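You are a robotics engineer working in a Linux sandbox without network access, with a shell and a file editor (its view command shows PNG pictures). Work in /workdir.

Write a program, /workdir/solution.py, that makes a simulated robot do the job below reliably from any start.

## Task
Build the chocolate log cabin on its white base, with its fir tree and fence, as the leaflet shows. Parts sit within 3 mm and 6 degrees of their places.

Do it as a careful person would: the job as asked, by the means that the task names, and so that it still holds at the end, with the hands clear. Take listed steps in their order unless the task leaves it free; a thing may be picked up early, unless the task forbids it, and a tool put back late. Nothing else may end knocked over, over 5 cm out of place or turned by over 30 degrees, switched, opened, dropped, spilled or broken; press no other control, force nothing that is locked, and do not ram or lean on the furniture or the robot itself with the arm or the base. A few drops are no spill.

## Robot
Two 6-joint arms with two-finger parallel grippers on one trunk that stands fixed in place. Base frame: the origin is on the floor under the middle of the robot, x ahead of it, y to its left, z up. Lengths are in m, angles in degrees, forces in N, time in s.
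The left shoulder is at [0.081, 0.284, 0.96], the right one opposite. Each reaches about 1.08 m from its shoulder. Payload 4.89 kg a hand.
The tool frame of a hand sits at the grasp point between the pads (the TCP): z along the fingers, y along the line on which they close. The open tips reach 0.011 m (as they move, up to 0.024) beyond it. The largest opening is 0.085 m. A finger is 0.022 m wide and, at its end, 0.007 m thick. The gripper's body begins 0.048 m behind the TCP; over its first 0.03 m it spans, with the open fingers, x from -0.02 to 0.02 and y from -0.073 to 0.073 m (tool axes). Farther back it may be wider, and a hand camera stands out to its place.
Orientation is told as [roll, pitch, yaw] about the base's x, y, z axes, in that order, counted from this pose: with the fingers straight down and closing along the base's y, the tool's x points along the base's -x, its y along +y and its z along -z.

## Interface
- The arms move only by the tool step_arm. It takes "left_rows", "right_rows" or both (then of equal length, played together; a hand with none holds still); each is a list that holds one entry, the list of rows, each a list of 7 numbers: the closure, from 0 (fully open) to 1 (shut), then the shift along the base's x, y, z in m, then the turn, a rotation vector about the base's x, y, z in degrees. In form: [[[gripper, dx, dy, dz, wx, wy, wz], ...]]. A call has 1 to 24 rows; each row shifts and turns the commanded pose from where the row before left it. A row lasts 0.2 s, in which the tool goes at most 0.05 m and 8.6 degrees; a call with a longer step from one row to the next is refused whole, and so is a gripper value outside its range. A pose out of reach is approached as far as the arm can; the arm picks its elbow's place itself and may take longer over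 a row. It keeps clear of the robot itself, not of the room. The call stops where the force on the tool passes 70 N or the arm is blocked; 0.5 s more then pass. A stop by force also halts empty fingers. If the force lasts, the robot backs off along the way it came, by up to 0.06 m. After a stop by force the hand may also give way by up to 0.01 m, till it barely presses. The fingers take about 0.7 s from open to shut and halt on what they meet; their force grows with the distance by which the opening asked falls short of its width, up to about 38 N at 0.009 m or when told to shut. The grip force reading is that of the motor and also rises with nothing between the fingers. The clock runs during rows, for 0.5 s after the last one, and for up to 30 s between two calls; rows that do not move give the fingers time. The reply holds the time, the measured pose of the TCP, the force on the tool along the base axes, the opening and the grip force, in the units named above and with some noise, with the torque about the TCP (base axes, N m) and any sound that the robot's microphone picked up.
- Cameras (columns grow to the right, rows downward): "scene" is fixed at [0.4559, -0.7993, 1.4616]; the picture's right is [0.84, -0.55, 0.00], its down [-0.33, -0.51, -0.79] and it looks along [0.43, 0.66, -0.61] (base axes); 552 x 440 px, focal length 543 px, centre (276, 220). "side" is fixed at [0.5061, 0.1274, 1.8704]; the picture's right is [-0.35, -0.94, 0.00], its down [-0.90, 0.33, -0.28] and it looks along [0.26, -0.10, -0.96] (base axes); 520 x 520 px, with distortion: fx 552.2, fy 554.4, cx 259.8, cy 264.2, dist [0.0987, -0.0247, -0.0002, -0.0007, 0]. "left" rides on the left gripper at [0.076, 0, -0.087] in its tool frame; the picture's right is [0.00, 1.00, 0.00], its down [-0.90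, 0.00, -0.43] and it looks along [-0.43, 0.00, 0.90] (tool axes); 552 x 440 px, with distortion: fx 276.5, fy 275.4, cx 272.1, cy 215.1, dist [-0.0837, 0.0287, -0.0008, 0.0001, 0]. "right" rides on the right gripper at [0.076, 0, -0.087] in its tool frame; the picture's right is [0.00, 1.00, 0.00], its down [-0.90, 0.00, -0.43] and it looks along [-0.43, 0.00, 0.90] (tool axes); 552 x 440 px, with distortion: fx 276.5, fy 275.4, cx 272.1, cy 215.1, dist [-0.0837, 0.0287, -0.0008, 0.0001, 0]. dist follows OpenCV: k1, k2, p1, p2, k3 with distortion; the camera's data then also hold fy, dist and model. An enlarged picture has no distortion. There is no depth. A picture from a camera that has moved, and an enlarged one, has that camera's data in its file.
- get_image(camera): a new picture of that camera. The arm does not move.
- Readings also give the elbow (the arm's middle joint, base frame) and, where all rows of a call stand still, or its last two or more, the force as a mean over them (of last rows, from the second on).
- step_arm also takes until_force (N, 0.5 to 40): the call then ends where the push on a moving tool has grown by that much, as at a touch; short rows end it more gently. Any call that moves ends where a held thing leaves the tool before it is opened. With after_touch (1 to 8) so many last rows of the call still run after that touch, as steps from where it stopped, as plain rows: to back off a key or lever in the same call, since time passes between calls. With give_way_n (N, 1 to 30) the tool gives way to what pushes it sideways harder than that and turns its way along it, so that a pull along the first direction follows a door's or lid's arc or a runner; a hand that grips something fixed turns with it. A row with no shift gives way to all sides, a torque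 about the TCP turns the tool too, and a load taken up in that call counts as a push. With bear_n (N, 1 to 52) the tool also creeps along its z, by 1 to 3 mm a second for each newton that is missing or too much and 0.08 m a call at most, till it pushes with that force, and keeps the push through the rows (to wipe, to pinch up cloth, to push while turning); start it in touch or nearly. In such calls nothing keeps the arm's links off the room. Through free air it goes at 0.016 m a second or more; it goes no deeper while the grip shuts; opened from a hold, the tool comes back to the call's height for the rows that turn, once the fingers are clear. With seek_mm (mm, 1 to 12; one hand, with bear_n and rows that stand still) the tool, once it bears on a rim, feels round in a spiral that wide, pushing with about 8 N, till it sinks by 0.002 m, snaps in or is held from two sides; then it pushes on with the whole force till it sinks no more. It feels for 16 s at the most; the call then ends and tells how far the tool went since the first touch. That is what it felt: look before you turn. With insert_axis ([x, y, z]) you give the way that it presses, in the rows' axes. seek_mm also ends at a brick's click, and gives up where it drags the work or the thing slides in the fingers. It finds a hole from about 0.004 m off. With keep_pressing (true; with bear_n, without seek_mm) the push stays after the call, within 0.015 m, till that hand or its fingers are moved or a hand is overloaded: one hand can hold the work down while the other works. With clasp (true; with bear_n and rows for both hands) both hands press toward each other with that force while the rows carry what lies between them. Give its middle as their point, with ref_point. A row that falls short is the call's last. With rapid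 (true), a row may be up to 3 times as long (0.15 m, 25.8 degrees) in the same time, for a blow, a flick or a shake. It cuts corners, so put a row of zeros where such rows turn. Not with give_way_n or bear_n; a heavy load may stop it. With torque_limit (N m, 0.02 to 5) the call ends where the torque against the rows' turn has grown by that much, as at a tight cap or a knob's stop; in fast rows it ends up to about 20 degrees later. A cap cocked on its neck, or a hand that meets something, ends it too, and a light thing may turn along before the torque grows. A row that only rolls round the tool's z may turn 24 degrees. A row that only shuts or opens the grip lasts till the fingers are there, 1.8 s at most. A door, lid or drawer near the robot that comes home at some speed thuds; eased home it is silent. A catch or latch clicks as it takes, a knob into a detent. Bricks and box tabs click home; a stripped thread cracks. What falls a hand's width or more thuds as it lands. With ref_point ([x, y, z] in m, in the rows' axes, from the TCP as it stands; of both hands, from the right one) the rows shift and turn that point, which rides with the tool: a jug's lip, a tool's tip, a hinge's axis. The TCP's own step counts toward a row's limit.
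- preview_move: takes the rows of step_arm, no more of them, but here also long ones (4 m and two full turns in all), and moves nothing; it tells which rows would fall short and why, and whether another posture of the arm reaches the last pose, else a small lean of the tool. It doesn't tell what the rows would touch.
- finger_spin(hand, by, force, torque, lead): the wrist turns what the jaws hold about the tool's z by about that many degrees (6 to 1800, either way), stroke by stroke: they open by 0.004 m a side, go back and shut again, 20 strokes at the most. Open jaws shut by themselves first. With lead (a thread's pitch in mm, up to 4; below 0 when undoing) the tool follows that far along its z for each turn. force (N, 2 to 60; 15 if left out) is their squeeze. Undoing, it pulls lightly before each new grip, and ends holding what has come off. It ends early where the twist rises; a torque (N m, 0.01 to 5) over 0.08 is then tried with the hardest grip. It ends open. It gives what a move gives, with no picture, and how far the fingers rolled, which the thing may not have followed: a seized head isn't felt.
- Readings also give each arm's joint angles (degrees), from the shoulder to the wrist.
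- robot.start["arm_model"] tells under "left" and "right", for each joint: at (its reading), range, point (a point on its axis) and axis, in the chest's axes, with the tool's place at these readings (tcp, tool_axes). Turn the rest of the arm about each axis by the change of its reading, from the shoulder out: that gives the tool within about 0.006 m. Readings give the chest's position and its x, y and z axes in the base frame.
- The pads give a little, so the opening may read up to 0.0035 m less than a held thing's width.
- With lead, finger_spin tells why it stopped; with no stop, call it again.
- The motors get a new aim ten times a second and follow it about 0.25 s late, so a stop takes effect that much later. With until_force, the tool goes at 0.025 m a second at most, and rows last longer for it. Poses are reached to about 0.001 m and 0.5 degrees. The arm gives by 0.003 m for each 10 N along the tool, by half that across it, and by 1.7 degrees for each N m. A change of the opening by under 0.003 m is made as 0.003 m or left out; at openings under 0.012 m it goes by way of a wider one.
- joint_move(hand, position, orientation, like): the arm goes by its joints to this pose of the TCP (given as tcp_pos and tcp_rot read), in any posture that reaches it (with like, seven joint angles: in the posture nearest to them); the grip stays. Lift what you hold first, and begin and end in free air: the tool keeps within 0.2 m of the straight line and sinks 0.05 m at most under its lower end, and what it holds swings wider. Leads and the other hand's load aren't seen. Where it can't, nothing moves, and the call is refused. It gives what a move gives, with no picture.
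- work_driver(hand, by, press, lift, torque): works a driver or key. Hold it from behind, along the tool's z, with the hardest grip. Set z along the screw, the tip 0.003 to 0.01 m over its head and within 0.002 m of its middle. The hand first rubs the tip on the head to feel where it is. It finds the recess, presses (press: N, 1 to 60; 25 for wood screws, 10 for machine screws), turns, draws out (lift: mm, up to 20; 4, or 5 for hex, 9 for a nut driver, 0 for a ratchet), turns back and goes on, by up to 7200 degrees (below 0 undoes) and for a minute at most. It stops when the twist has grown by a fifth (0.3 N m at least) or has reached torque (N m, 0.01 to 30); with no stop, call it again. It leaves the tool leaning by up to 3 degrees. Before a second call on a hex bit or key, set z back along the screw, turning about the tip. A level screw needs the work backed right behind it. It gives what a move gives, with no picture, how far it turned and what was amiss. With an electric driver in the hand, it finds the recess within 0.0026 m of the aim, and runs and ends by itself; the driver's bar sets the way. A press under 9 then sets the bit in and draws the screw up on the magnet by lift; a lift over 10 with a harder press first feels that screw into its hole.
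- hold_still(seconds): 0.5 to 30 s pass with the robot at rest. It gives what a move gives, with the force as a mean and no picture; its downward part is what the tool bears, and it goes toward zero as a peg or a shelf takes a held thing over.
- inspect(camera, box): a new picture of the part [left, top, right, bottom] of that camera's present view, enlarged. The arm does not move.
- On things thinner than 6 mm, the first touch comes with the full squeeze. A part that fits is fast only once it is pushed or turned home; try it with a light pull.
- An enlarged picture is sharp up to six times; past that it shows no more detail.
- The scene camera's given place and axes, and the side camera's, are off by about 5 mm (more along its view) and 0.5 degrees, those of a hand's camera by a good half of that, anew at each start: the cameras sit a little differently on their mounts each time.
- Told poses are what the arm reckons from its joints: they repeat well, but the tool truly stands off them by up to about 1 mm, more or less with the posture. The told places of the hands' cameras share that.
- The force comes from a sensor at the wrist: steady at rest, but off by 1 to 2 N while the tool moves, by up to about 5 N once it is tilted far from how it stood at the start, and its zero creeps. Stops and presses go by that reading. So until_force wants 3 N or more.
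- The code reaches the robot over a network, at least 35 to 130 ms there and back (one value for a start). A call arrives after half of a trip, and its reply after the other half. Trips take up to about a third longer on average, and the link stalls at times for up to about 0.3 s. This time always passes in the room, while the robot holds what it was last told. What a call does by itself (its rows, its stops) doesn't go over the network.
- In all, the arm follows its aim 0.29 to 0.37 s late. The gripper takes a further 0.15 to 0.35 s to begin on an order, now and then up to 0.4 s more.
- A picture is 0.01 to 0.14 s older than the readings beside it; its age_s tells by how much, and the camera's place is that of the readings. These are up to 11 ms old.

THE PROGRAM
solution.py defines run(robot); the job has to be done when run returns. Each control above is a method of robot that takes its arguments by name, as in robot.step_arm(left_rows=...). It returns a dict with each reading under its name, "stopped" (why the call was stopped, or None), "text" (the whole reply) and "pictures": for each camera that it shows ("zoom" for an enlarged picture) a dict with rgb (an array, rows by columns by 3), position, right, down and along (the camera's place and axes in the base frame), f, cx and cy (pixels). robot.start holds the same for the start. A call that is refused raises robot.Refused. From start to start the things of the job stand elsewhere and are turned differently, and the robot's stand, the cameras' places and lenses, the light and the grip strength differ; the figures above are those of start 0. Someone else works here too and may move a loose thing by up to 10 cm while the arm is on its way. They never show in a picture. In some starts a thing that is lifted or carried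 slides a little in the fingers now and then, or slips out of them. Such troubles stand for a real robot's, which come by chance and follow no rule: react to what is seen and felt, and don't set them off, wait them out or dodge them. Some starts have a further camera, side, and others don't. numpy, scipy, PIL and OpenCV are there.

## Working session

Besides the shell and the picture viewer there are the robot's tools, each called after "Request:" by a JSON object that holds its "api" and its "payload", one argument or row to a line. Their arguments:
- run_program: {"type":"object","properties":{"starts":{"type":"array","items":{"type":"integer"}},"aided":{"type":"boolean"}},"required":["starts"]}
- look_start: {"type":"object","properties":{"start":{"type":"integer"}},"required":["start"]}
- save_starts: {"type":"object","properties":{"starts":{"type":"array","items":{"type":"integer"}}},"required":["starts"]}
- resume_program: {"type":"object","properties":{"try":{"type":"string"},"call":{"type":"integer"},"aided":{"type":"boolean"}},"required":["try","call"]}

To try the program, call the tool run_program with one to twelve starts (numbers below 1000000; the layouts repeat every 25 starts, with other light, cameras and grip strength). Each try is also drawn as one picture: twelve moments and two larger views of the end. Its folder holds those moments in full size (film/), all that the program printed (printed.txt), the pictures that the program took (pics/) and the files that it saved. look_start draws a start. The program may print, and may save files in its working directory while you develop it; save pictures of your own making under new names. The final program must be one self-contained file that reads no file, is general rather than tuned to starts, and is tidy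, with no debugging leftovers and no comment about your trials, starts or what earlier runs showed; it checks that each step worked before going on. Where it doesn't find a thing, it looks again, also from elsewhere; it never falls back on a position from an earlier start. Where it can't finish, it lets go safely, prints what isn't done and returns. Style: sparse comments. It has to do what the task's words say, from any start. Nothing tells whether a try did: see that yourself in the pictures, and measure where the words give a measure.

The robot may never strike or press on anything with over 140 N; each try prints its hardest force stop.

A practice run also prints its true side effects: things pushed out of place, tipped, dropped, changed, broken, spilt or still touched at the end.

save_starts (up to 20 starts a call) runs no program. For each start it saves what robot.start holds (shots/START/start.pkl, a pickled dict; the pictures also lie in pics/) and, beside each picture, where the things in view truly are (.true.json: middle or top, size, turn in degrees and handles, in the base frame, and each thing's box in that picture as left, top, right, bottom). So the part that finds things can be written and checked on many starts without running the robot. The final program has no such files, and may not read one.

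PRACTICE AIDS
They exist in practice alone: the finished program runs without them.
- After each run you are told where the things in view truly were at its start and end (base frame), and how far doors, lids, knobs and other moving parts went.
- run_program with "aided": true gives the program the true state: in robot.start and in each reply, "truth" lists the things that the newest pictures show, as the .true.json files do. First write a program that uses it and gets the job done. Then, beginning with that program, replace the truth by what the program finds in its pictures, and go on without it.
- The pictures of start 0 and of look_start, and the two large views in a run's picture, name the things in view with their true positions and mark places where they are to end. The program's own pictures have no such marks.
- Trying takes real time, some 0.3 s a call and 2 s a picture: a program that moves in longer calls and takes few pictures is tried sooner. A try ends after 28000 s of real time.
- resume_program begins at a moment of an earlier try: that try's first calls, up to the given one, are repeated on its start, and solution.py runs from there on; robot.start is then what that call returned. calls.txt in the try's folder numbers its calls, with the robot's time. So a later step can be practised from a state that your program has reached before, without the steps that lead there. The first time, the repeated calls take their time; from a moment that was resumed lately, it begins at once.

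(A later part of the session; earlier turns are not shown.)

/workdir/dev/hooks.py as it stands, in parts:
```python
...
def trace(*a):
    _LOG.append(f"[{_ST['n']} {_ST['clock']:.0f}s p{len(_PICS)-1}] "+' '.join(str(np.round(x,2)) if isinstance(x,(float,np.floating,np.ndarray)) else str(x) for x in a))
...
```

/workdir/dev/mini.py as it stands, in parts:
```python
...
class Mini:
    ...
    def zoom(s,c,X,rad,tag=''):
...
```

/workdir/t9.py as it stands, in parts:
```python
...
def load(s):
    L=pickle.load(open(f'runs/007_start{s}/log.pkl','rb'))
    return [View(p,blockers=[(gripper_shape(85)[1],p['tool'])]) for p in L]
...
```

Request:
{"api": "run_program", "payload": {
  "starts": [4000,4128,4254,4381,4508,4635,4772,4889,5015,5141,5269,5396]
}}

```text
start 4000: the program ran to its end; ended at 889 s after 537 calls; force stops 0; side effects: none; picture: runs/034_start4000/film.png
truly, at the start (base frame, m): showpiece base middle [0.848, -0.127, 0.76], turned 179.0 degrees; long chocolate log middle [0.672, -0.101, 0.749], turned 98.0 degrees; long chocolate log middle [0.727, 0.105, 0.749], turned 90.0 degrees; short chocolate log middle [0.673, 0.346, 0.749], turned 125.0 degrees; short chocolate log middle [0.751, 0.242, 0.749], turned 169.0 degrees; long chocolate log middle [0.774, 0.098, 0.749], turned -96.0 degrees; long chocolate log middle [0.839, 0.154, 0.749], turned -83.0 degrees; short chocolate log middle [0.911, 0.231, 0.749], turned 100.0 degrees; short chocolate log middle [0.78, 0.333, 0.749], turned -18.0 degrees; long chocolate log middle [0.656, 0.178, 0.749], turned 77.0 degrees; long chocolate log middle [0.95, 0.089, 0.749], turned -104.0 degrees; chocolate gable middle [0.889, 0.369, 0.763], turned 110.0 degrees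; chocolate gable middle [0.98, 0.279, 0.763], turned -81.0 degrees; chocolate roof middle [0.756, -0.36, 0.772], turned 16.0 degrees; chocolate chimney middle [1.031, -0.458, 0.753], turned -112.0 degrees; chocolate door piece middle [0.873, -0.318, 0.773], turned -91.0 degrees
truly, at the end (base frame, m): showpiece base middle [0.848, -0.127, 0.76], turned 179.0 degrees; long chocolate log middle [0.88, -0.112, 0.797], turned -1.0 degrees; long chocolate log middle [0.879, -0.176, 0.779], turned -1.0 degrees; short chocolate log middle [0.834, -0.143, 0.806], turned -91.0 degrees; short chocolate log middle [0.925, -0.144, 0.788], turned -91.0 degrees; long chocolate log middle [0.879, -0.176, 0.797], turned 179.0 degrees; long chocolate log middle [0.881, -0.113, 0.815], turned -1.0 degrees; short chocolate log middle [0.925, -0.145, 0.806], turned -91.0 degrees; short chocolate log middle [0.835, -0.142, 0.788], turned -91.0 degrees; long chocolate log middle [0.88, -0.112, 0.779], turned -1.0 degrees; long chocolate log middle [0.879, -0.176, 0.815], turned 178.0 degrees; chocolate gable middle [0.925, -0.146, 0.838], turned 89.0 degrees; chocolate gable middle [0.834, -0.143, 0.838], turned -92.0 degrees; chocolate roof middle [0.88, -0.144, 0.857], turned 178.0 degrees; chocolate chimney middle [0.844, -0.143, 0.891], turned -1.0 degrees; chocolate door piece middle [0.881, -0.097, 0.786], turned 179.0 degrees

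start 4128: the program ran to its end; ended at 751 s after 488 calls; force stops 0; side effects: none; picture: runs/034_start4128/film.png
truly, at the start (base frame, m): showpiece base middle [0.837, -0.054, 0.76], turned -103.0 degrees; long chocolate log middle [0.685, 0.235, 0.749], turned -86.0 degrees; long chocolate log middle [0.95, 0.433, 0.749], turned -169.0 degrees; short chocolate log middle [0.72, 0.441, 0.749], turned -77.0 degrees; short chocolate log middle [0.63, 0.329, 0.749], turned 80.0 degrees; long chocolate log middle [1.003, 0.04, 0.749], turned 99.0 degrees; long chocolate log middle [0.826, 0.193, 0.749], turned -86.0 degrees; short chocolate log middle [0.766, 0.314, 0.749], turned -115.0 degrees; short chocolate log middle [0.833, 0.371, 0.749], turned -79.0 degrees; long chocolate log middle [0.67, 0.035, 0.749], turned 107.0 degrees; long chocolate log middle [0.935, 0.212, 0.749], turned 30.0 degrees; chocolate gable middle [0.891, 0.337, 0.763], turned -95.0 degrees; chocolate gable middle [0.983, 0.369, 0.763], turned -12.0 degrees; chocolate roof middle [0.716, -0.329, 0.772], turned 77.0 degrees; chocolate chimney middle [1.037, -0.267, 0.753], turned -137.0 degrees; chocolate door piece middle [0.902, -0.286, 0.773], turned -108.0 degrees
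truly, at the end (base frame, m): showpiece base middle [0.837, -0.054, 0.76], turned -103.0 degrees; long chocolate log middle [0.891, -0.034, 0.779], turned -103.0 degrees; long chocolate log middle [0.829, -0.019, 0.815], turned 77.0 degrees; short chocolate log middle [0.87, 0.017, 0.788], turned 167.0 degrees; short chocolate log middle [0.85, -0.071, 0.788], turned -12.0 degrees; long chocolate log middle [0.891, -0.033, 0.815], turned -103.0 degrees; long chocolate log middle [0.829, -0.019, 0.797], turned -103.0 degrees; short chocolate log middle [0.849, -0.071, 0.806], turned 167.0 degrees; short chocolate log middle [0.87, 0.017, 0.806], turned -13.0 degrees; long chocolate log middle [0.829, -0.02, 0.779], turned 77.0 degrees; long chocolate log middle [0.891, -0.033, 0.797], turned -103.0 degrees; chocolate gable middle [0.87, 0.018, 0.838], turned -13.0 degrees; chocolate gable middle [0.85, -0.071, 0.838], turned -12.0 degrees; chocolate roof middle [0.86, -0.027, 0.857], turned -102.0 degrees; chocolate chimney middle [0.853, -0.062, 0.891], turned -103.0 degrees; chocolate door piece middle [0.814, -0.016, 0.786], turned -101.0 degrees

start 4254: the program ran to its end; ended at 746 s after 488 calls; force stops 0; side effects: none; picture: runs/034_start4254/film.png
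truly, at the start (base frame, m): showpiece base middle [0.808, -0.15, 0.76], turned -90.0 degrees; long chocolate log middle [0.71, 0.065, 0.749], turned 88.0 degrees; long chocolate log middle [0.651, -0.089, 0.749], turned -103.0 degrees; short chocolate log middle [0.697, 0.227, 0.749], turned 40.0 degrees; short chocolate log middle [0.77, 0.347, 0.749], turned -5.0 degrees; long chocolate log middle [0.965, 0.206, 0.749], turned -138.0 degrees; long chocolate log middle [0.787, 0.082, 0.749], turned 49.0 degrees; short chocolate log middle [0.781, 0.251, 0.749], turned -92.0 degrees; short chocolate log middle [0.839, 0.237, 0.749], turned -75.0 degrees; long chocolate log middle [0.881, 0.104, 0.749], turned -88.0 degrees; long chocolate log middle [0.968, 0.038, 0.749], turned 98.0 degrees; chocolate gable middle [0.952, 0.353, 0.763], turned 10.0 degrees; chocolate gable middle [1.082, 0.223, 0.763], turned 148.0 degrees; chocolate roof middle [0.739, -0.401, 0.772], turned 107.0 degrees; chocolate chimney middle [0.911, -0.561, 0.753], turned -119.0 degrees; chocolate door piece middle [0.855, -0.354, 0.773], turned -83.0 degrees
truly, at the end (base frame, m): showpiece base middle [0.808, -0.15, 0.76], turned -90.0 degrees; long chocolate log middle [0.856, -0.119, 0.779], turned 90.0 degrees; long chocolate log middle [0.792, -0.118, 0.779], turned 90.0 degrees; short chocolate log middle [0.824, -0.164, 0.788], turned 0.0 degrees; short chocolate log middle [0.824, -0.163, 0.806], turned 0.0 degrees; long chocolate log middle [0.792, -0.118, 0.815], turned 90.0 degrees; long chocolate log middle [0.792, -0.119, 0.797], turned 89.0 degrees; short chocolate log middle [0.825, -0.073, 0.788], turned 0.0 degrees; short chocolate log middle [0.824, -0.073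, 0.806], turned 0.0 degrees; long chocolate log middle [0.856, -0.118, 0.797], turned -91.0 degrees; long chocolate log middle [0.856, -0.119, 0.815], turned 90.0 degrees; chocolate gable middle [0.824, -0.074, 0.838], turned 0.0 degrees; chocolate gable middle [0.824, -0.164, 0.838], turned -180.0 degrees; chocolate roof middle [0.824, -0.118, 0.857], turned -90.0 degrees; chocolate chimney middle [0.825, -0.155, 0.891], turned -180.0 degrees; chocolate door piece middle [0.776, -0.117, 0.786], turned -90.0 degrees

start 4381: the program ran to its end; ended at 804 s after 503 calls; force stops 0; side effects: none; picture: runs/034_start4381/film.png
truly, at the start (base frame, m): showpiece base middle [0.825, -0.074, 0.76], turned -88.0 degrees; long chocolate log middle [0.645, 0.159, 0.749], turned 73.0 degrees; long chocolate log middle [0.662, -0.128, 0.749], turned -105.0 degrees; short chocolate log middle [0.767, 0.339, 0.749], turned 87.0 degrees; short chocolate log middle [0.694, 0.297, 0.749], turned -89.0 degrees; long chocolate log middle [0.974, 0.107, 0.749], turned -111.0 degrees; long chocolate log middle [0.856, 0.187, 0.749], turned 151.0 degrees; short chocolate log middle [0.916, 0.261, 0.749], turned 179.0 degrees; short chocolate log middle [0.85, 0.374, 0.749], turned -120.0 degrees; long chocolate log middle [0.764, 0.089, 0.749], turned -1.0 degrees; long chocolate log middle [1.069, 0.229, 0.749], turned -2.0 degrees; chocolate gable middle [0.95, 0.422, 0.763], turned 25.0 degrees; chocolate gable middle [0.741, 0.184, 0.763], turned 79.0 degrees; chocolate roof middle [0.736, -0.367, 0.772], turned 125.0 degrees; chocolate chimney middle [0.868, -0.534, 0.753], turned -7.0 degrees; chocolate door piece middle [0.903, -0.266, 0.773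], turned -102.0 degrees
truly, at the end (base frame, m): showpiece base middle [0.825, -0.074, 0.76], turned -88.0 degrees; long chocolate log middle [0.808, -0.042, 0.779], turned 92.0 degrees; long chocolate log middle [0.871, -0.041, 0.797], turned -89.0 degrees; short chocolate log middle [0.838, 0.004, 0.788], turned 2.0 degrees; short chocolate log middle [0.839, 0.003, 0.806], turned 2.0 degrees; long chocolate log middle [0.872, -0.04, 0.815], turned -88.0 degrees; long chocolate log middle [0.808, -0.043, 0.797], turned 91.0 degrees; short chocolate log middle [0.841, -0.086, 0.788], turned -178.0 degrees; short chocolate log middle [0.841, -0.087, 0.806], turned -178.0 degrees; long chocolate log middle [0.872, -0.041, 0.779], turned 92.0 degrees; long chocolate log middle [0.808, -0.042, 0.815], turned -88.0 degrees; chocolate gable middle [0.842, -0.086, 0.838], turned 2.0 degrees; chocolate gable middle [0.839, 0.004, 0.838], turned 2.0 degrees; chocolate roof middle [0.84, -0.041, 0.857], turned -88.0 degrees; chocolate chimney middle [0.842, -0.077, 0.891], turned -88.0 degrees; chocolate door piece middle [0.793, -0.043, 0.786], turned -87.0 degrees

start 4508: the program ran to its end; ended at 880 s after 534 calls; force stops 0; side effects: none; picture: runs/034_start4508/film.png
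truly, at the start (base frame, m): showpiece base middle [0.871, -0.094, 0.76], turned -95.0 degrees; long chocolate log middle [0.654, 0.143, 0.749], turned -90.0 degrees; long chocolate log middle [0.667, -0.013, 0.749], turned -61.0 degrees; short chocolate log middle [0.645, 0.279, 0.749], turned -121.0 degrees; short chocolate log middle [0.716, 0.291, 0.749], turned -96.0 degrees; long chocolate log middle [0.859, 0.426, 0.749], turned 107.0 degrees; long chocolate log middle [0.837, 0.139, 0.749], turned -84.0 degrees; short chocolate log middle [0.768, 0.249, 0.749], turned -75.0 degrees; short chocolate log middle [0.977, 0.139, 0.749], turned 34.0 degrees; long chocolate log middle [0.89, 0.132, 0.749], turned -92.0 degrees; long chocolate log middle [0.734, 0.072, 0.749], turned 88.0 degrees; chocolate gable middle [0.901, 0.247, 0.763], turned 2.0 degrees; chocolate gable middle [1.029, 0.324, 0.763], turned 80.0 degrees; chocolate roof middle [0.7, -0.337, 0.772], turned -82.0 degrees; chocolate chimney middle [0.701, -0.484, 0.753], turned -7.0 degrees; chocolate door piece middle [0.885, -0.285, 0.773], turned -113.0 degrees
truly, at the end (base frame, m): showpiece base middle [0.871, -0.094, 0.76], turned -95.0 degrees; long chocolate log middle [0.922, -0.067, 0.779], turned -95.0 degrees; long chocolate log middle [0.858, -0.06, 0.779], turned -95.0 degrees; short chocolate log middle [0.894, -0.019, 0.788], turned 175.0 degrees; short chocolate log middle [0.893, -0.019, 0.806], turned 175.0 degrees; long chocolate log middle [0.858, -0.061, 0.815], turned 85.0 degrees; long chocolate log middle [0.921, -0.067, 0.797], turned -95.0 degrees; short chocolate log middle [0.886, -0.108, 0.788], turned -5.0 degrees; short chocolate log middle [0.886,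 -0.109, 0.806], turned -5.0 degrees; long chocolate log middle [0.922, -0.066, 0.815], turned -95.0 degrees; long chocolate log middle [0.858, -0.061, 0.797], turned -95.0 degrees; chocolate gable middle [0.894, -0.018, 0.838], turned -5.0 degrees; chocolate gable middle [0.886, -0.109, 0.838], turned -5.0 degrees; chocolate roof middle [0.89, -0.063, 0.857], turned -95.0 degrees; chocolate chimney middle [0.887, -0.1, 0.891], turned 85.0 degrees; chocolate door piece middle [0.843, -0.059, 0.786], turned 85.0 degrees

start 4635: the program ran to its end; ended at 813 s after 503 calls; force stops 0; side effects: none; picture: runs/034_start4635/film.png
truly, at the start (base frame, m): showpiece base middle [0.795, -0.06, 0.76], turned -87.0 degrees; long chocolate log middle [0.693, 0.159, 0.749], turned -108.0 degrees; long chocolate log middle [0.705, 0.255, 0.749], turned 2.0 degrees; short chocolate log middle [0.663, 0.376, 0.749], turned 97.0 degrees; short chocolate log middle [0.946, 0.376, 0.749], turned 163.0 degrees; long chocolate log middle [0.759, 0.16, 0.749], turned -84.0 degrees; long chocolate log middle [0.881, 0.162, 0.749], turned -83.0 degrees; short chocolate log middle [0.807, 0.315, 0.749], turned -83.0 degrees; short chocolate log middle [0.839, 0.48, 0.749], turned 31.0 degrees; long chocolate log middle [0.95, -0.121, 0.749], turned -79.0 degrees; long chocolate log middle [0.972, 0.08, 0.749], turned -59.0 degrees; chocolate gable middle [1.046, 0.332, 0.763], turned 92.0 degrees; chocolate gable middle [0.97, 0.225, 0.763], turned -172.0 degrees; chocolate roof middle [0.722, -0.301, 0.772], turned 96.0 degrees; chocolate chimney middle [0.728, -0.436, 0.753], turned 132.0 degrees; chocolate door piece middle [0.857, -0.306, 0.773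], turned -78.0 degrees
truly, at the end (base frame, m): showpiece base middle [0.795, -0.06, 0.76], turned -87.0 degrees; long chocolate log middle [0.778, -0.029, 0.779], turned -87.0 degrees; long chocolate log middle [0.842, -0.026, 0.779], turned -87.0 degrees; short chocolate log middle [0.807, 0.018, 0.806], turned 3.0 degrees; short chocolate log middle [0.811, -0.072, 0.806], turned -177.0 degrees; long chocolate log middle [0.778, -0.029, 0.797], turned -88.0 degrees; long chocolate log middle [0.842, -0.026, 0.797], turned -87.0 degrees; short chocolate log middle [0.807, 0.017, 0.788], turned 3.0 degrees; short chocolate log middle [0.812, -0.072, 0.788], turned 3.0 degrees; long chocolate log middle [0.842, -0.026, 0.815], turned 93.0 degrees; long chocolate log middle [0.778, -0.029, 0.815], turned -87.0 degrees; chocolate gable middle [0.812, -0.073, 0.838], turned -177.0 degrees; chocolate gable middle [0.807, 0.017, 0.838], turned -177.0 degrees; chocolate roof middle [0.81, -0.028, 0.857], turned -87.0 degrees; chocolate chimney middle [0.811, -0.065, 0.891], turned 92.0 degrees; chocolate door piece middle [0.762, -0.03, 0.786], turned -87.0 degrees

start 4772: the program ran to its end; ended at 847 s after 498 calls; force stops 0; side effects: none; picture: runs/034_start4772/film.png
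truly, at the start (base frame, m): showpiece base middle [0.772, -0.111, 0.76], turned -180.0 degrees; long chocolate log middle [0.645, 0.086, 0.749], turned -105.0 degrees; long chocolate log middle [0.778, 0.079, 0.749], turned -91.0 degrees; short chocolate log middle [0.673, 0.242, 0.749], turned -92.0 degrees; short chocolate log middle [0.629, 0.301, 0.749], turned 89.0 degrees; long chocolate log middle [0.92, 0.116, 0.749], turned 92.0 degrees; long chocolate log middle [0.834, 0.067, 0.749], turned -80.0 degrees; short chocolate log middle [0.798, 0.345, 0.749], turned -63.0 degrees; short chocolate log middle [0.749, 0.225, 0.749], turned -75.0 degrees; long chocolate log middle [1.036, 0.133, 0.749], turned -95.0 degrees; long chocolate log middle [0.947, -0.047, 0.749], turned 82.0 degrees; chocolate gable middle [0.873, 0.235, 0.763], turned -82.0 degrees; chocolate gable middle [0.979, 0.336, 0.763], turned -176.0 degrees; chocolate roof middle [0.728, -0.396, 0.772], turned 87.0 degrees; chocolate chimney middle [0.764, -0.236, 0.753], turned -144.0 degrees; chocolate door piece middle [0.857, -0.31, 0.773], turned -82.0 degrees
truly, at the end (base frame, m): showpiece base middle [0.772, -0.111, 0.76], turned -180.0 degrees; long chocolate log middle [0.805, -0.095, 0.779], turned -179.0 degrees; long chocolate log middle [0.804, -0.158, 0.779], turned -180.0 degrees; short chocolate log middle [0.849, -0.126, 0.788], turned -90.0 degrees; short chocolate log middle [0.849, -0.126, 0.806], turned 90.0 degrees; long chocolate log middle [0.803, -0.094, 0.797], turned -180.0 degrees; long chocolate log middle [0.805, -0.158, 0.797], turned -179.0 degrees; short chocolate log middle [0.759, -0.126, 0.788], turned -90.0 degrees; short chocolate log middle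 [0.759, -0.127, 0.806], turned 90.0 degrees; long chocolate log middle [0.804, -0.159, 0.815], turned 0.0 degrees; long chocolate log middle [0.804, -0.094, 0.815], turned 0.0 degrees; chocolate gable middle [0.759, -0.127, 0.838], turned 91.0 degrees; chocolate gable middle [0.849, -0.125, 0.838], turned 90.0 degrees; chocolate roof middle [0.804, -0.126, 0.857], turned -179.0 degrees; chocolate chimney middle [0.768, -0.126, 0.891], turned 1.0 degrees; chocolate door piece middle [0.804, -0.079, 0.786], turned -179.0 degrees

start 4889: the program ran to its end; ended at 880 s after 539 calls; force stops 0; side effects: none; picture: runs/034_start4889/film.png
truly, at the start (base frame, m): showpiece base middle [0.771, -0.04, 0.76], turned -99.0 degrees; long chocolate log middle [0.649, 0.188, 0.749], turned -92.0 degrees; long chocolate log middle [0.718, 0.196, 0.749], turned -80.0 degrees; short chocolate log middle [0.659, 0.341, 0.749], turned -95.0 degrees; short chocolate log middle [0.744, 0.346, 0.749], turned -22.0 degrees; long chocolate log middle [0.773, 0.216, 0.749], turned -98.0 degrees; long chocolate log middle [0.837, 0.184, 0.749], turned -103.0 degrees; short chocolate log middle [0.756, 0.449, 0.749], turned -142.0 degrees; short chocolate log middle [0.929, 0.211, 0.749], turned 91.0 degrees; long chocolate log middle [1.073, 0.247, 0.749], turned -8.0 degrees; long chocolate log middle [0.98, 0.112, 0.749], turned -91.0 degrees; chocolate gable middle [0.88, 0.33, 0.763], turned 36.0 degrees; chocolate gable middle [1.07, 0.341, 0.763], turned -71.0 degrees; chocolate roof middle [0.715, -0.318, 0.772], turned -74.0 degrees; chocolate chimney middle [0.749, -0.501, 0.753], turned 176.0 degrees; chocolate door piece middle [0.9, -0.298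, 0.773], turned -118.0 degrees
truly, at the end (base frame, m): showpiece base middle [0.771, -0.04, 0.76], turned -99.0 degrees; long chocolate log middle [0.76, -0.006, 0.779], turned 81.0 degrees; long chocolate log middle [0.76, -0.005, 0.797], turned 81.0 degrees; short chocolate log middle [0.798, 0.033, 0.806], turned 171.0 degrees; short chocolate log middle [0.799, 0.033, 0.788], turned -9.0 degrees; long chocolate log middle [0.823, -0.016, 0.779], turned -99.0 degrees; long chocolate log middle [0.823, -0.016, 0.797], turned 81.0 degrees; short chocolate log middle [0.784, -0.056, 0.788], turned 170.0 degrees; short chocolate log middle [0.784, -0.055, 0.806], turned 171.0 degrees; long chocolate log middle [0.76, -0.006, 0.815], turned -99.0 degrees; long chocolate log middle [0.823, -0.016, 0.815], turned -99.0 degrees; chocolate gable middle [0.798, 0.034, 0.838], turned -9.0 degrees; chocolate gable middle [0.784, -0.056, 0.838], turned -9.0 degrees; chocolate roof middle [0.791, -0.011, 0.857], turned -99.0 degrees; chocolate chimney middle [0.786, -0.047, 0.891], turned 171.0 degrees; chocolate door piece middle [0.745, -0.003, 0.786], turned -98.0 degrees

start 5015: the program ran to its end; ended at 989 s after 573 calls; force stops 0; side effects: none; picture: runs/034_start5015/film.png
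truly, at the start (base frame, m): showpiece base middle [0.83, -0.121, 0.76], turned 23.0 degrees; long chocolate log middle [0.644, 0.132, 0.749], turned -100.0 degrees; long chocolate log middle [0.816, 0.358, 0.749], turned -113.0 degrees; short chocolate log middle [0.988, 0.108, 0.749], turned 67.0 degrees; short chocolate log middle [0.754, 0.372, 0.749], turned -86.0 degrees; long chocolate log middle [0.736, 0.137, 0.749], turned 48.0 degrees; long chocolate log middle [0.833, 0.168, 0.749], turned -90.0 degrees; short chocolate log middle [1.012, 0.247, 0.749], turned 95.0 degrees; short chocolate log middle [1.026, 0.396, 0.749], turned -10.0 degrees; long chocolate log middle [0.877, 0.109, 0.749], turned -98.0 degrees; long chocolate log middle [0.928, 0.103, 0.749], turned -95.0 degrees; chocolate gable middle [0.733, 0.247, 0.763], turned -15.0 degrees; chocolate gable middle [0.908, 0.283, 0.763], turned -89.0 degrees; chocolate roof middle [0.737, -0.427, 0.772], turned 94.0 degrees; chocolate chimney middle [0.785, -0.595, 0.753], turned -116.0 degrees; chocolate door piece middle [0.854, -0.354, 0.773], turned -73.0 degrees
truly, at the end (base frame, m): showpiece base middle [0.83, -0.121, 0.76], turned 23.0 degrees; long chocolate log middle [0.807, -0.149, 0.779], turned -157.0 degrees; long chocolate log middle [0.782, -0.09, 0.797], turned -157.0 degrees; short chocolate log middle [0.836, -0.102, 0.806], turned -67.0 degrees; short chocolate log middle [0.753, -0.138, 0.788], turned -66.0 degrees; long chocolate log middle [0.807, -0.149, 0.797], turned 23.0 degrees; long chocolate log middle [0.781, -0.091, 0.779], turned 23.0 degrees; short chocolate log middle [0.753, -0.137, 0.806], turned 113.0 degrees; short chocolate log middle [0.835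, -0.102, 0.788], turned -67.0 degrees; long chocolate log middle [0.808, -0.149, 0.815], turned 23.0 degrees; long chocolate log middle [0.782, -0.09, 0.815], turned 24.0 degrees; chocolate gable middle [0.753, -0.138, 0.838], turned -67.0 degrees; chocolate gable middle [0.836, -0.102, 0.838], turned -67.0 degrees; chocolate roof middle [0.795, -0.119, 0.857], turned 23.0 degrees; chocolate chimney middle [0.828, -0.105, 0.891], turned -157.0 degrees; chocolate door piece middle [0.813, -0.163, 0.786], turned 23.0 degrees

start 5141: the program ran to its end; ended at 724 s after 463 calls; force stops 0; side effects: none; picture: runs/034_start5141/film.png
truly, at the start (base frame, m): showpiece base middle [0.807, 0.005, 0.76], turned -97.0 degrees; long chocolate log middle [0.679, 0.239, 0.749], turned -101.0 degrees; long chocolate log middle [0.725, 0.245, 0.749], turned -88.0 degrees; short chocolate log middle [0.747, 0.539, 0.749], turned 60.0 degrees; short chocolate log middle [0.666, 0.378, 0.749], turned -84.0 degrees; long chocolate log middle [0.784, 0.258, 0.749], turned -93.0 degrees; long chocolate log middle [0.829, 0.244, 0.749], turned -94.0 degrees; short chocolate log middle [0.797, 0.395, 0.749], turned -96.0 degrees; short chocolate log middle [0.625, 0.258, 0.749], turned -93.0 degrees; long chocolate log middle [0.895, 0.232, 0.749], turned -77.0 degrees; long chocolate log middle [0.993, 0.039, 0.749], turned 53.0 degrees; chocolate gable middle [0.986, 0.271, 0.763], turned -21.0 degrees; chocolate gable middle [0.97, 0.437, 0.763], turned 3.0 degrees; chocolate roof middle [0.703, -0.233, 0.772], turned 102.0 degrees; chocolate chimney middle [0.722, -0.422, 0.753], turned -176.0 degrees; chocolate door piece middle [0.878, -0.201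, 0.773], turned -117.0 degrees
truly, at the end (base frame, m): showpiece base middle [0.807, 0.005, 0.76], turned -97.0 degrees; long chocolate log middle [0.794, 0.039, 0.797], turned -97.0 degrees; long chocolate log middle [0.858, 0.031, 0.779], turned 83.0 degrees; short chocolate log middle [0.832, 0.08, 0.806], turned -7.0 degrees; short chocolate log middle [0.821, -0.01, 0.806], turned 173.0 degrees; long chocolate log middle [0.795, 0.039, 0.779], turned -97.0 degrees; long chocolate log middle [0.859, 0.031, 0.797], turned -97.0 degrees; short chocolate log middle [0.82, -0.009, 0.788], turned 173.0 degrees; short chocolate log middle [0.832, 0.08, 0.788], turned 173.0 degrees; long chocolate log middle [0.794, 0.039, 0.815], turned -97.0 degrees; long chocolate log middle [0.858, 0.031, 0.815], turned 83.0 degrees; chocolate gable middle [0.821, -0.01, 0.838], turned -7.0 degrees; chocolate gable middle [0.831, 0.079, 0.838], turned -7.0 degrees; chocolate roof middle [0.826, 0.035, 0.857], turned -97.0 degrees; chocolate chimney middle [0.822, 0.0, 0.891], turned 83.0 degrees; chocolate door piece middle [0.78, 0.041, 0.786], turned -96.0 degrees

start 5269: the program ran to its end; ended at 866 s after 518 calls; force stops 0; side effects: none; picture: runs/034_start5269/film.png
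truly, at the start (base frame, m): showpiece base middle [0.791, -0.048, 0.76], turned -174.0 degrees; long chocolate log middle [0.69, 0.185, 0.749], turned 31.0 degrees; long chocolate log middle [0.825, 0.49, 0.749], turned -169.0 degrees; short chocolate log middle [0.654, 0.327, 0.749], turned -91.0 degrees; short chocolate log middle [0.724, 0.388, 0.749], turned 75.0 degrees; long chocolate log middle [0.789, 0.229, 0.749], turned -84.0 degrees; long chocolate log middle [0.84, 0.249, 0.749], turned -86.0 degrees; short chocolate log middle [0.781, 0.374, 0.749], turned -89.0 degrees; short chocolate log middle [0.84, 0.402, 0.749], turned -115.0 degrees; long chocolate log middle [0.881, 0.245, 0.749], turned -88.0 degrees; long chocolate log middle [0.992, 0.284, 0.749], turned -157.0 degrees; chocolate gable middle [1.016, 0.395, 0.763], turned -83.0 degrees; chocolate gable middle [0.923, 0.409, 0.763], turned -92.0 degrees; chocolate roof middle [0.744, -0.455, 0.772], turned 0.0 degrees; chocolate chimney middle [0.675, -0.22, 0.753], turned -59.0 degrees; chocolate door piece middle [0.845, -0.207, 0.773], turned -92.0 degrees
truly, at the end (base frame, m): showpiece base middle [0.791, -0.047, 0.76], turned -174.0 degrees; long chocolate log middle [0.828, -0.092, 0.779], turned 5.0 degrees; long chocolate log middle [0.822, -0.028, 0.797], turned -174.0 degrees; short chocolate log middle [0.78, -0.065, 0.806], turned -85.0 degrees; short chocolate log middle [0.869, -0.055, 0.806], turned -84.0 degrees; long chocolate log middle [0.821, -0.028, 0.779], turned 6.0 degrees; long chocolate log middle [0.829, -0.092, 0.797], turned 6.0 degrees; short chocolate log middle [0.87, -0.056, 0.788], turned -84.0 degrees; short chocolate log middle [0.78, -0.064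, 0.788], turned 96.0 degrees; long chocolate log middle [0.821, -0.028, 0.815], turned 6.0 degrees; long chocolate log middle [0.828, -0.091, 0.815], turned -174.0 degrees; chocolate gable middle [0.78, -0.064, 0.838], turned 96.0 degrees; chocolate gable middle [0.869, -0.055, 0.838], turned 96.0 degrees; chocolate roof middle [0.825, -0.06, 0.857], turned -174.0 degrees; chocolate chimney middle [0.789, -0.063, 0.891], turned -174.0 degrees; chocolate door piece middle [0.82, -0.013, 0.786], turned -173.0 degrees

start 5396: the program ran to its end; ended at 820 s after 506 calls; force stops 0; side effects: none; picture: runs/034_start5396/film.png
truly, at the start (base frame, m): showpiece base middle [0.81, -0.135, 0.76], turned -95.0 degrees; long chocolate log middle [0.669, -0.048, 0.749], turned 93.0 degrees; long chocolate log middle [0.649, -0.221, 0.749], turned -118.0 degrees; short chocolate log middle [0.889, 0.255, 0.749], turned -176.0 degrees; short chocolate log middle [0.708, 0.34, 0.749], turned -146.0 degrees; long chocolate log middle [0.717, 0.152, 0.749], turned 1.0 degrees; long chocolate log middle [0.818, 0.141, 0.749], turned -79.0 degrees; short chocolate log middle [0.798, 0.279, 0.749], turned 87.0 degrees; short chocolate log middle [1.013, 0.241, 0.749], turned 65.0 degrees; long chocolate log middle [0.964, -0.195, 0.749], turned -63.0 degrees; long chocolate log middle [0.909, 0.092, 0.749], turned -60.0 degrees; chocolate gable middle [0.871, 0.354, 0.763], turned 117.0 degrees; chocolate gable middle [0.979, 0.067, 0.763], turned 90.0 degrees; chocolate roof middle [0.704, -0.379, 0.772], turned 87.0 degrees; chocolate chimney middle [0.75, -0.54, 0.753], turned -146.0 degrees; chocolate door piece middle [0.809, -0.407, 0.773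], turned -86.0 degrees
truly, at the end (base frame, m): showpiece base middle [0.81, -0.135, 0.76], turned -95.0 degrees; long chocolate log middle [0.796, -0.102, 0.779], turned -95.0 degrees; long chocolate log middle [0.86, -0.107, 0.779], turned 85.0 degrees; short chocolate log middle [0.824, -0.149, 0.788], turned 175.0 degrees; short chocolate log middle [0.832, -0.06, 0.806], turned 175.0 degrees; long chocolate log middle [0.797, -0.101, 0.797], turned 85.0 degrees; long chocolate log middle [0.861, -0.107, 0.797], turned -95.0 degrees; short chocolate log middle [0.832, -0.059, 0.788], turned -5.0 degrees; short chocolate log middle [0.824, -0.149, 0.806], turned -6.0 degrees; long chocolate log middle [0.86, -0.108, 0.815], turned 84.0 degrees; long chocolate log middle [0.797, -0.101, 0.815], turned -95.0 degrees; chocolate gable middle [0.832, -0.06, 0.838], turned 175.0 degrees; chocolate gable middle [0.824, -0.15, 0.838], turned 175.0 degrees; chocolate roof middle [0.828, -0.105, 0.857], turned -95.0 degrees; chocolate chimney middle [0.825, -0.141, 0.891], turned 84.0 degrees; chocolate door piece middle [0.781, -0.1, 0.786], turned -94.0 degrees
```

```bash
cd /workdir && OMP_NUM_THREADS=1 python chk2.py 034_start4000:848,-127,179 034_start4128:837,-54,-103 034_start4254:808,-150,-90 034_start4381:825,-74,-88 034_start4508:871,-94,-95 034_start4635:795,-60,-87 034_start4772:772,-111,-180 034_start4889:771,-40,-99 034_start5015:830,-121,23 034_start5141:807,5,-97 034_start5269:791,-47,-174 034_start5396:810,-135,-95; wc -c runs/034_*/printed.txt | tail -13; cut -d' ' -f4- runs/034_*/calls.txt | sort | uniq -c; ls runs/034_start5015/pics | wc -l; ls runs/034_start5015/pics | head -4; cat runs/034_start5015/pics/$(ls runs/034_start5015/pics | grep json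 | sed -n 50p)
```

```text
034_start4000 base 0.55 | roof 1.0mm 0.5d (0.54) | lower 0.5mm 0.2d (0.47) | upper 0.9mm 0.5d (0.49) | fence 0.9mm 0.6d (0.51)
034_start4128 base 0.55 | roof 0.8mm 0.7d (0.56) | lower 1.0mm 0.3d (0.46) | upper 0.6mm 0.4d (0.46) | fence 0.9mm 0.4d (0.48)
034_start4254 base 0.49 | roof 0.5mm 0.3d (0.44) | lower 1.5mm 2.0d (0.40) | upper 0.9mm 0.7d (0.39) | fence 0.4mm 1.0d (0.42)
034_start4381 base 0.50 | roof 0.5mm 0.1d (0.55) | lower 0.7mm 0.3d (0.49) | upper 0.6mm 0.2d (0.45) | fence 0.7mm 1.2d (0.46)
034_start4508 base 0.59 | roof 0.6mm 0.3d (0.52) | lower 0.7mm 0.4d (0.44) | upper 1.1mm 0.3d (0.47) | fence 0.8mm 0.4d (0.45)
034_start4635 base 0.65 | roof 0.8mm 0.4d (0.60) | lower 0.8mm 0.8d (0.47) | upper 0.7mm 0.5d (0.50) | fence 0.2mm 1.0d (0.51)
034_start4772 base 0.54 | roof 0.1mm 0.5d (0.52) | lower 0.3mm 0.7d (0.43) | upper 0.3mm 0.2d (0.47) | fence 0.7mm 1.3d (0.45)
034_start4889 base 0.66 | roof 0.4mm 0.2d (0.52) | lower 0.5mm 0.8d (0.42) | upper 0.8mm 0.1d (0.47) | fence 0.5mm 0.4d (0.49)
034_start5015 base 0.43 | roof 0.7mm 0.2d (0.46) | lower 1.1mm 0.4d (0.39) | upper 0.8mm 0.4d (0.45) | fence 0.9mm 1.1d (0.46)
034_start5141 base 0.51 | roof 0.3mm 0.3d (0.53) | lower 0.5mm 1.3d (0.43) | upper 0.4mm 1.0d (0.49) | fence 0.6mm 0.6d (0.45)
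034_start5269 base 0.52 | roof 0.9mm 0.7d (0.41) | lower 2.6mm 0.6d (0.35) | upper 0.9mm 0.5d (0.39) | fence 1.3mm 0.9d (0.45)
034_start5396 base 0.64 | roof 0.3mm 0.2d (0.63) | lower 0.5mm 0.5d (0.52) | upper 0.9mm 0.5d (0.53) | fence 0.5mm 0.5d (0.54)
0 runs/034_start4000/printed.txt
0 runs/034_start4128/printed.txt
0 runs/034_start4254/printed.txt
0 runs/034_start4381/printed.txt
0 runs/034_start4508/printed.txt
0 runs/034_start4635/printed.txt
0 runs/034_start4772/printed.txt
0 runs/034_start4889/printed.txt
0 runs/034_start5015/printed.txt
0 runs/034_start5141/printed.txt
0 runs/034_start5269/printed.txt
0 runs/034_start5396/printed.txt
0 total
   1843 inspect
   4307 step_arm
354
000_left.json
000_left.png
000_right.json
000_right.png
{"position": [0.783, -0.205, 0.9501], "right": [-0.9184, -0.3959, -0.0024], "down": [-0.3582, 0.8283, 0.4309], "along": [-0.1685, 0.3965, -0.9024], "f": 360.6, "cx": 377.6, "cy": 298.4, "age_s": 0.054}
```

View /workdir/tmp/a.png

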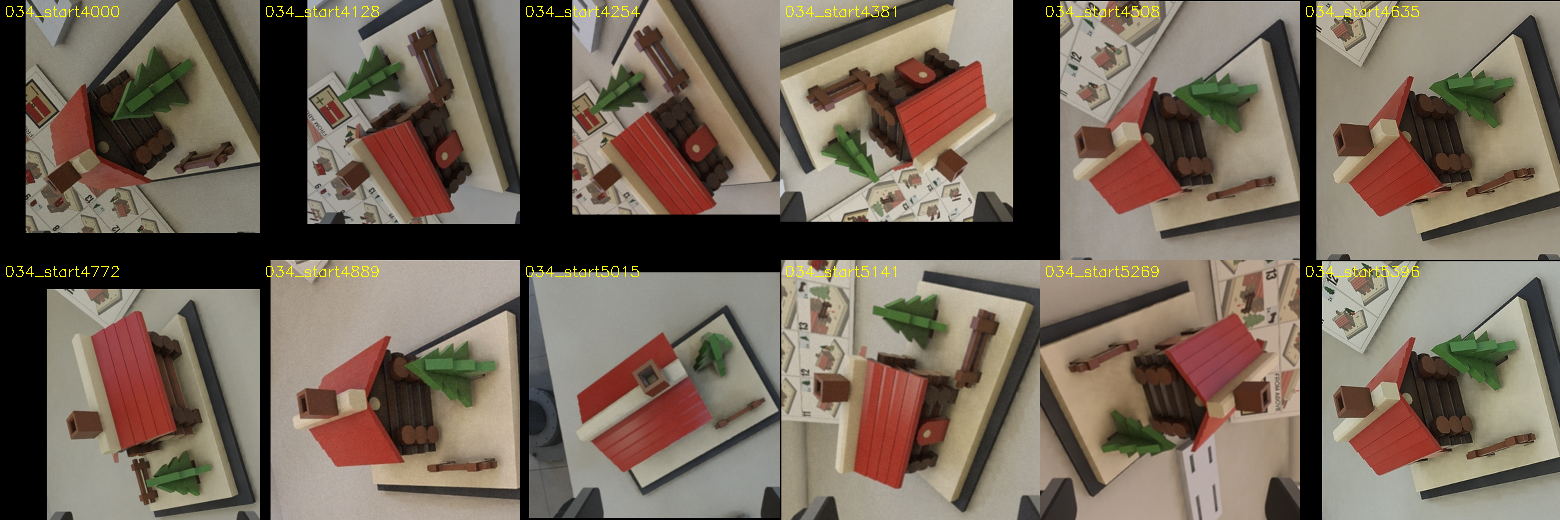

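```bash
cd /workdir && cat chk2.py | head -50; cat tmp/m524.py; python - <<'E'
import glob,re,json
for d in sorted(glob.glob('runs/034_*')):
    s=''.join('i' if 'inspect' in l else 's' for l in open(d+'/calls.txt'))
    pics=sorted(glob.glob(d+'/pics/*zoom.json'),key=lambda f:int(f.split('/')[-1].split('_')[0]))
    out=[]
    for m in re.finditer(r'(s{1,3}i){5,}',s):
        k=s[:m.start()].count('i'); n=m.group().count('i')
        z=[json.load(open(p))['position'][2] for p in pics[k:k+n]]
        hi=[k+j for j in range(n) if z[j]>0.975]
        if len(hi)>=4 and k>25 and k+n<len(pics): out.append((m.start(),hi[0],len(hi)))
    print(d,len(s),len(pics),out)
E
```

```text
from dev.util import *
import dev.util,json
dev.util.trace=lambda *a:None
ims=[]
for r in sys.argv[1:]:
    r,b=r.split(':'); bx,by,ba=map(float,b.split(','))
    V=[View(dict(json.load(open(f[:-3]+'json')),rgb=cv2.imread(f)[...,::-1])) for f in sorted(glob.glob(f'runs/{r}/pics/*zoom.png'),key=lambda f:int(f.split('/')[-1].split('_')[0]))[-5:]]
    for v in V:
        cam=frame(Rotation.from_matrix(np.column_stack([[0,1,0],[-.9,0,-.43],[-.43,0,.9]])).as_matrix(),[.076,0,-.087]); v.blockers=[(gripper_shape(85)[1],v.pose@inv(cam))]
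    S=Scene(); best=None
    B=at(bx,by,740,ba)
    S.put_fixture(BASE,B); S.built={s:Thing(STEPS[s][0],S.place(s)) for s in range(18)}; sc=[]
    for v in V:
        f=best_fit([v],BASE,scattered(S.base.pose,5),(5,5,5,.4,.4,.5),6*MM,others=S.things(S.base)); v.pose=S.base.pose@inv(f.pose)@v.pose; sc.append(f.score)
    out=[f'base {min(sc):.2f}']
    for s in (13,15,16,17):
        p=S.built[s]; f=Fit(V,p.kind,p.pose,(3,3,3,5,5,5),5*MM,S.things(p)); d,a=p.kind.miss(f.pose,p.pose)
        out.append(f'{p.kind.name[:5]} {d/MM:.1f}mm {a:.1f}d ({f.score:.2f})')
    print(r,' | '.join(out),flush=True)
    pts=np.vstack([Thing(STEPS[s][0],S.place(s)).bounds(.01) for s in (13,14,15,16,17)])
    v=max(V,key=lambda v:sum(v.shows(apply(S.place(s),STEPS[s][0].dark_points),[Thing(ROOF,S.place(13))]).mean() for s in (15,16,17))+lean(v.pose)/60)
    q=v.project(pts); c=(q.min(0)+q.max(0))/2; h=np.ptp(q,axis=0).max()/2
    im=cv2.warpAffine(bgr(v),np.array([[130/h,0,130-c[0]*130/h],[0,130/h,130-c[1]*130/h]]),(260,260),flags=cv2.INTER_CUBIC); cv2.putText(im,r,(4,16),0,.5,(0,255,255),1); ims.append(im)
mont(ims,'tmp/a.png',min(6,len(ims)),1)
import cv2, numpy as np, sys
ids=[int(a) for a in sys.argv[2:]]
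ims=[]
for i in ids:
    im=cv2.imread(f'runs/{sys.argv[1]}/pics/{i:03d}_zoom.png')
    s=380/max(im.shape[:2]); im=cv2.resize(im,None,fx=s,fy=s,interpolation=cv2.INTER_AREA)
    c=np.zeros((380,380,3),np.uint8); c[:im.shape[0],:im.shape[1]]=im
    cv2.putText(c,str(i),(5,20),0,0.6,(0,255,255),1); ims.append(c)
while len(ims)%4: ims.append(np.zeros_like(ims[0]))
cv2.imwrite('tmp/a.png',np.vstack([np.hstack(ims[k:k+4]) for k in range(0,len(ims),4)]))
runs/034_start4000 537 153 []
runs/034_start4128 488 147 []
runs/034_start4254 488 150 []
runs/034_start4381 503 150 []
runs/034_start4508 534 163 [(367, 111, 7)]
runs/034_start4635 503 150 []
runs/034_start4772 498 147 []
runs/034_start4889 539 161 [(164, 59, 4)]
runs/034_start5015 573 173 []
runs/034_start5141 463 144 []
runs/034_start5269 518 155 []
runs/034_start5396 506 150 []
```

```bash
cd /workdir && python - <<'E'
import glob,re,json,numpy as np
for d in sorted(glob.glob('runs/034_*')):
    L=[l for l in open(d+'/calls.txt')]; idx=[n for n,l in enumerate(L) if 'inspect' in l]
    pics=sorted(glob.glob(d+'/pics/*zoom.json'),key=lambda f:int(f.split('/')[-1].split('_')[0]))
    J=[json.load(open(p)) for p in pics]; num=[int(f.split('/')[-1].split('_')[0]) for f in pics]
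    R=[np.array([j['right'],j['down'],j['along']]) for j in J]
    hop=''.join('h' if idx[k+1]-idx[k]<=4 and np.trace(R[k]@R[k+1].T)<1+2*np.cos(np.radians(12)) else '.' for k in range(len(J)-1))
    print(d,[(m.start(),num[m.start()],len(m.group())+1) for m in re.finditer('h{3,}',hop) if m.start()>28 and m.end()<len(hop)])
E
```

```text
runs/034_start4000 [(114, 453, 5)]
runs/034_start4128 [(108, 404, 5)]
runs/034_start4254 [(36, 113, 4), (57, 196, 4), (111, 400, 5)]
runs/034_start4381 [(108, 402, 5), (120, 447, 4)]
runs/034_start4508 [(90, 324, 4), (102, 376, 4), (111, 413, 5), (116, 424, 4), (124, 453, 5)]
runs/034_start4635 [(111, 417, 5)]
runs/034_start4772 [(108, 407, 5)]
runs/034_start4889 [(58, 197, 7), (84, 291, 4), (120, 448, 5)]
runs/034_start5015 [(113, 434, 5), (119, 453, 4), (134, 505, 4), (141, 527, 4), (150, 557, 4), (155, 572, 4)]
runs/034_start5141 [(105, 377, 5)]
runs/034_start5269 [(108, 406, 5), (114, 429, 4), (119, 446, 4)]
runs/034_start5396 [(111, 425, 5)]
```

```bash
cd /workdir && cat > tmp/mm.py <<'E'
import cv2,numpy as np,sys,glob
rows=[]
for a in sys.argv[1:]:
    r,k=a.split(':'); k=int(k)
    pics=sorted(glob.glob(f'runs/034_start{r}/pics/*zoom.png'),key=lambda f:int(f.split('/')[-1].split('_')[0]))
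    row=[]
    for i in range(k,k+8):
        im=cv2.resize(cv2.imread(pics[min(i,len(pics)-1)]),(240,191),interpolation=cv2.INTER_AREA); cv2.putText(im,f'{r}:{i}',(3,14),0,.45,(0,255,255),1); row.append(im)
    rows.append(np.hstack(row))
cv2.imwrite('tmp/a.png',np.vstack(rows))
E
python tmp/mm.py 4254:33 4254:54 4381:118 4508:87 4508:100 4508:109 4889:56
```

```text
(no output)
```

View /workdir/tmp/a.png

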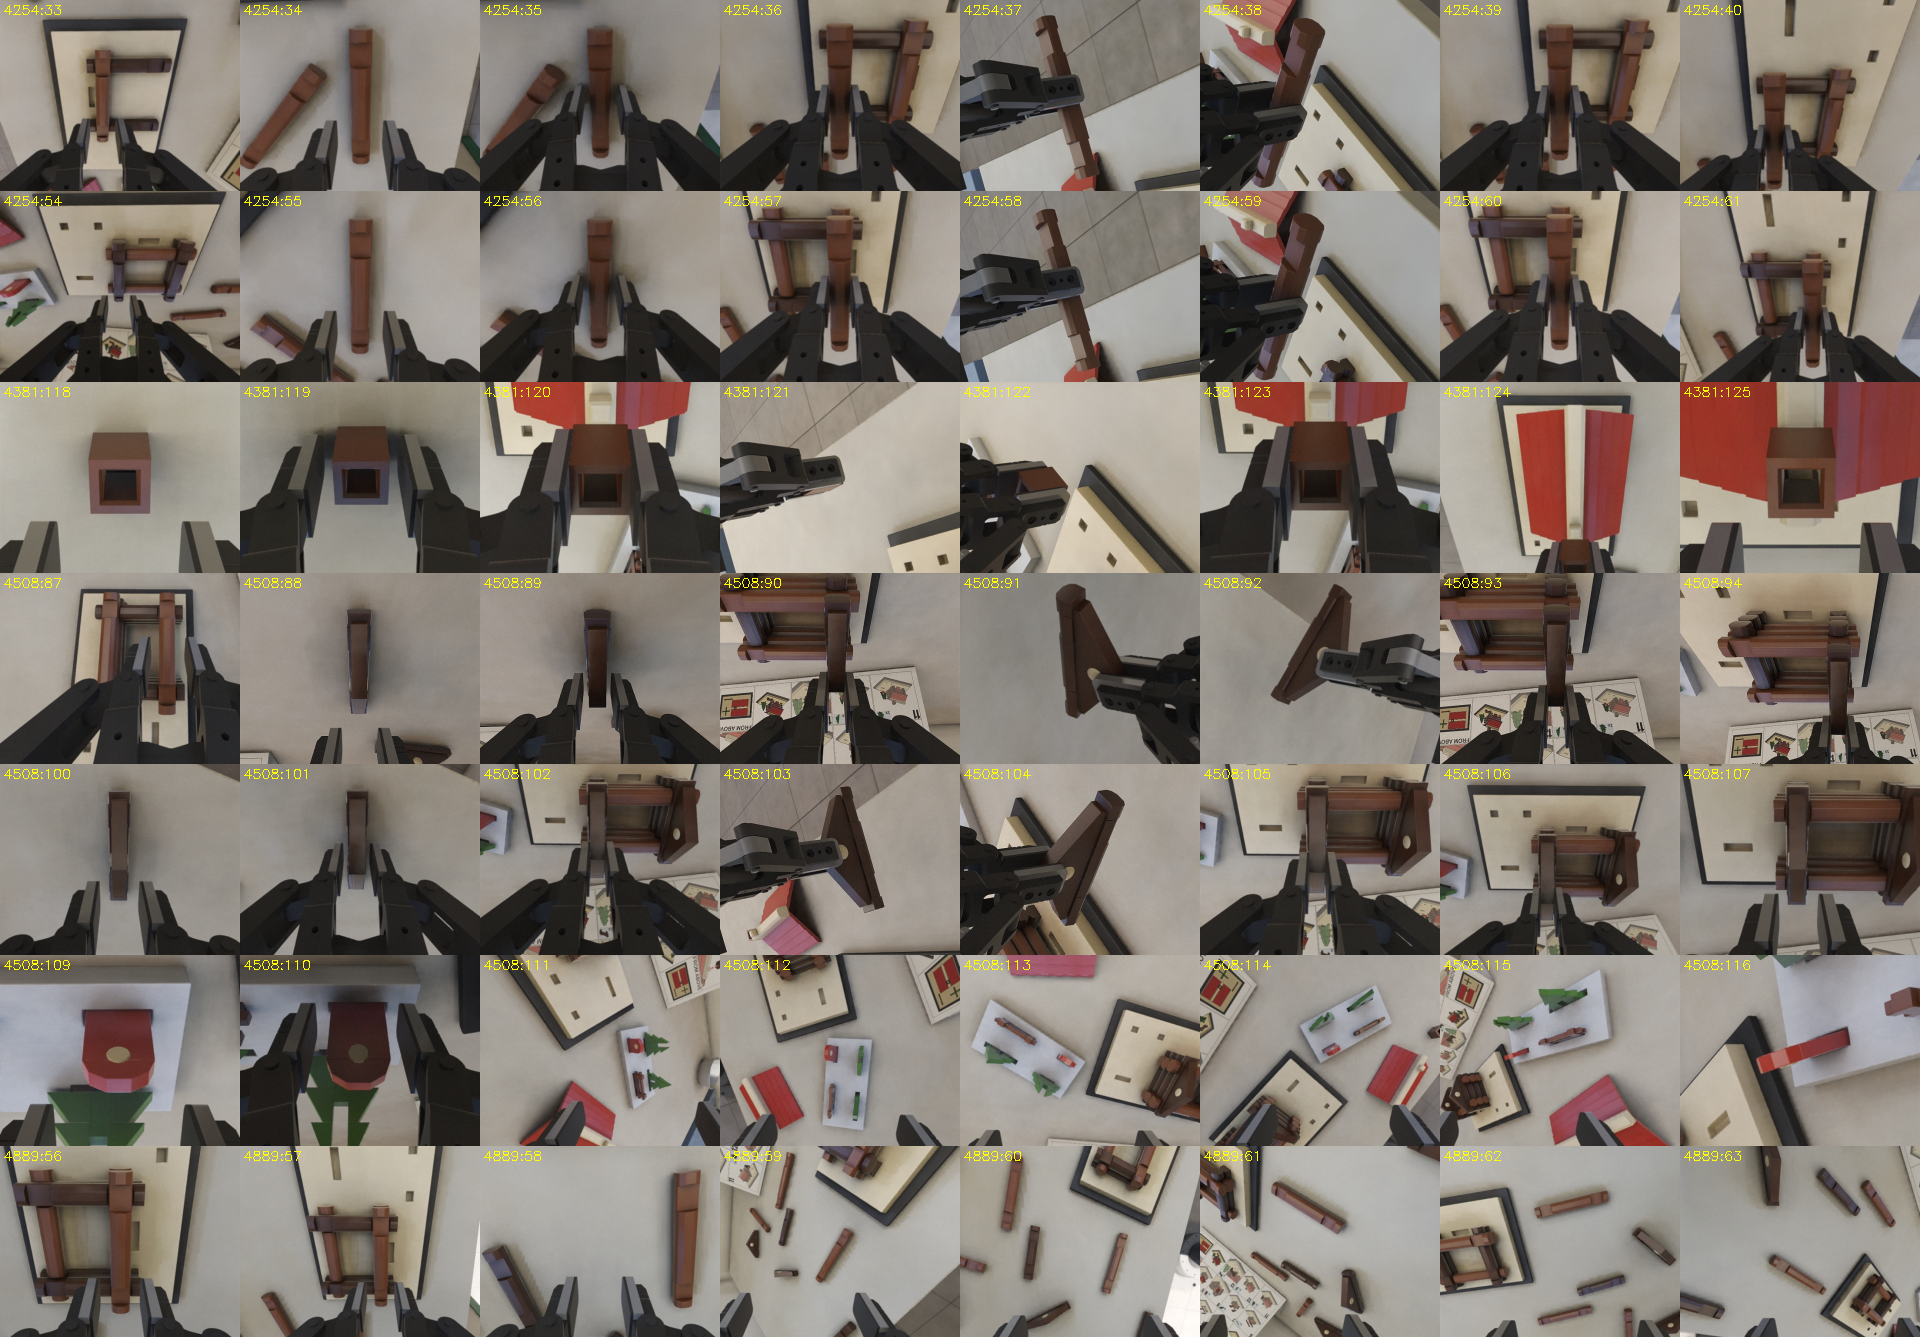

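```bash
cd /workdir && python tmp/mm.py 4889:82 5015:117 5015:132 5015:139 5015:148 5015:153 5269:112 5269:118 && cp tmp/a.png tmp/b.png && python - <<'E'
import cv2,glob,numpy as np
pics=sorted(glob.glob('runs/034_start5269/pics/*zoom.png'),key=lambda f:int(f.split('/')[-1].split('_')[0]))
ims=[cv2.resize(cv2.imread(pics[i]),(552,440)) for i in (-19,-13,-6,-5,-3,-1)]
cv2.imwrite('tmp/a.png',np.vstack([np.hstack(ims[:3]),np.hstack(ims[3:])]))
E
cmp solution.py runs/034_start5269/solution.py && echo same
```

```text
same
```

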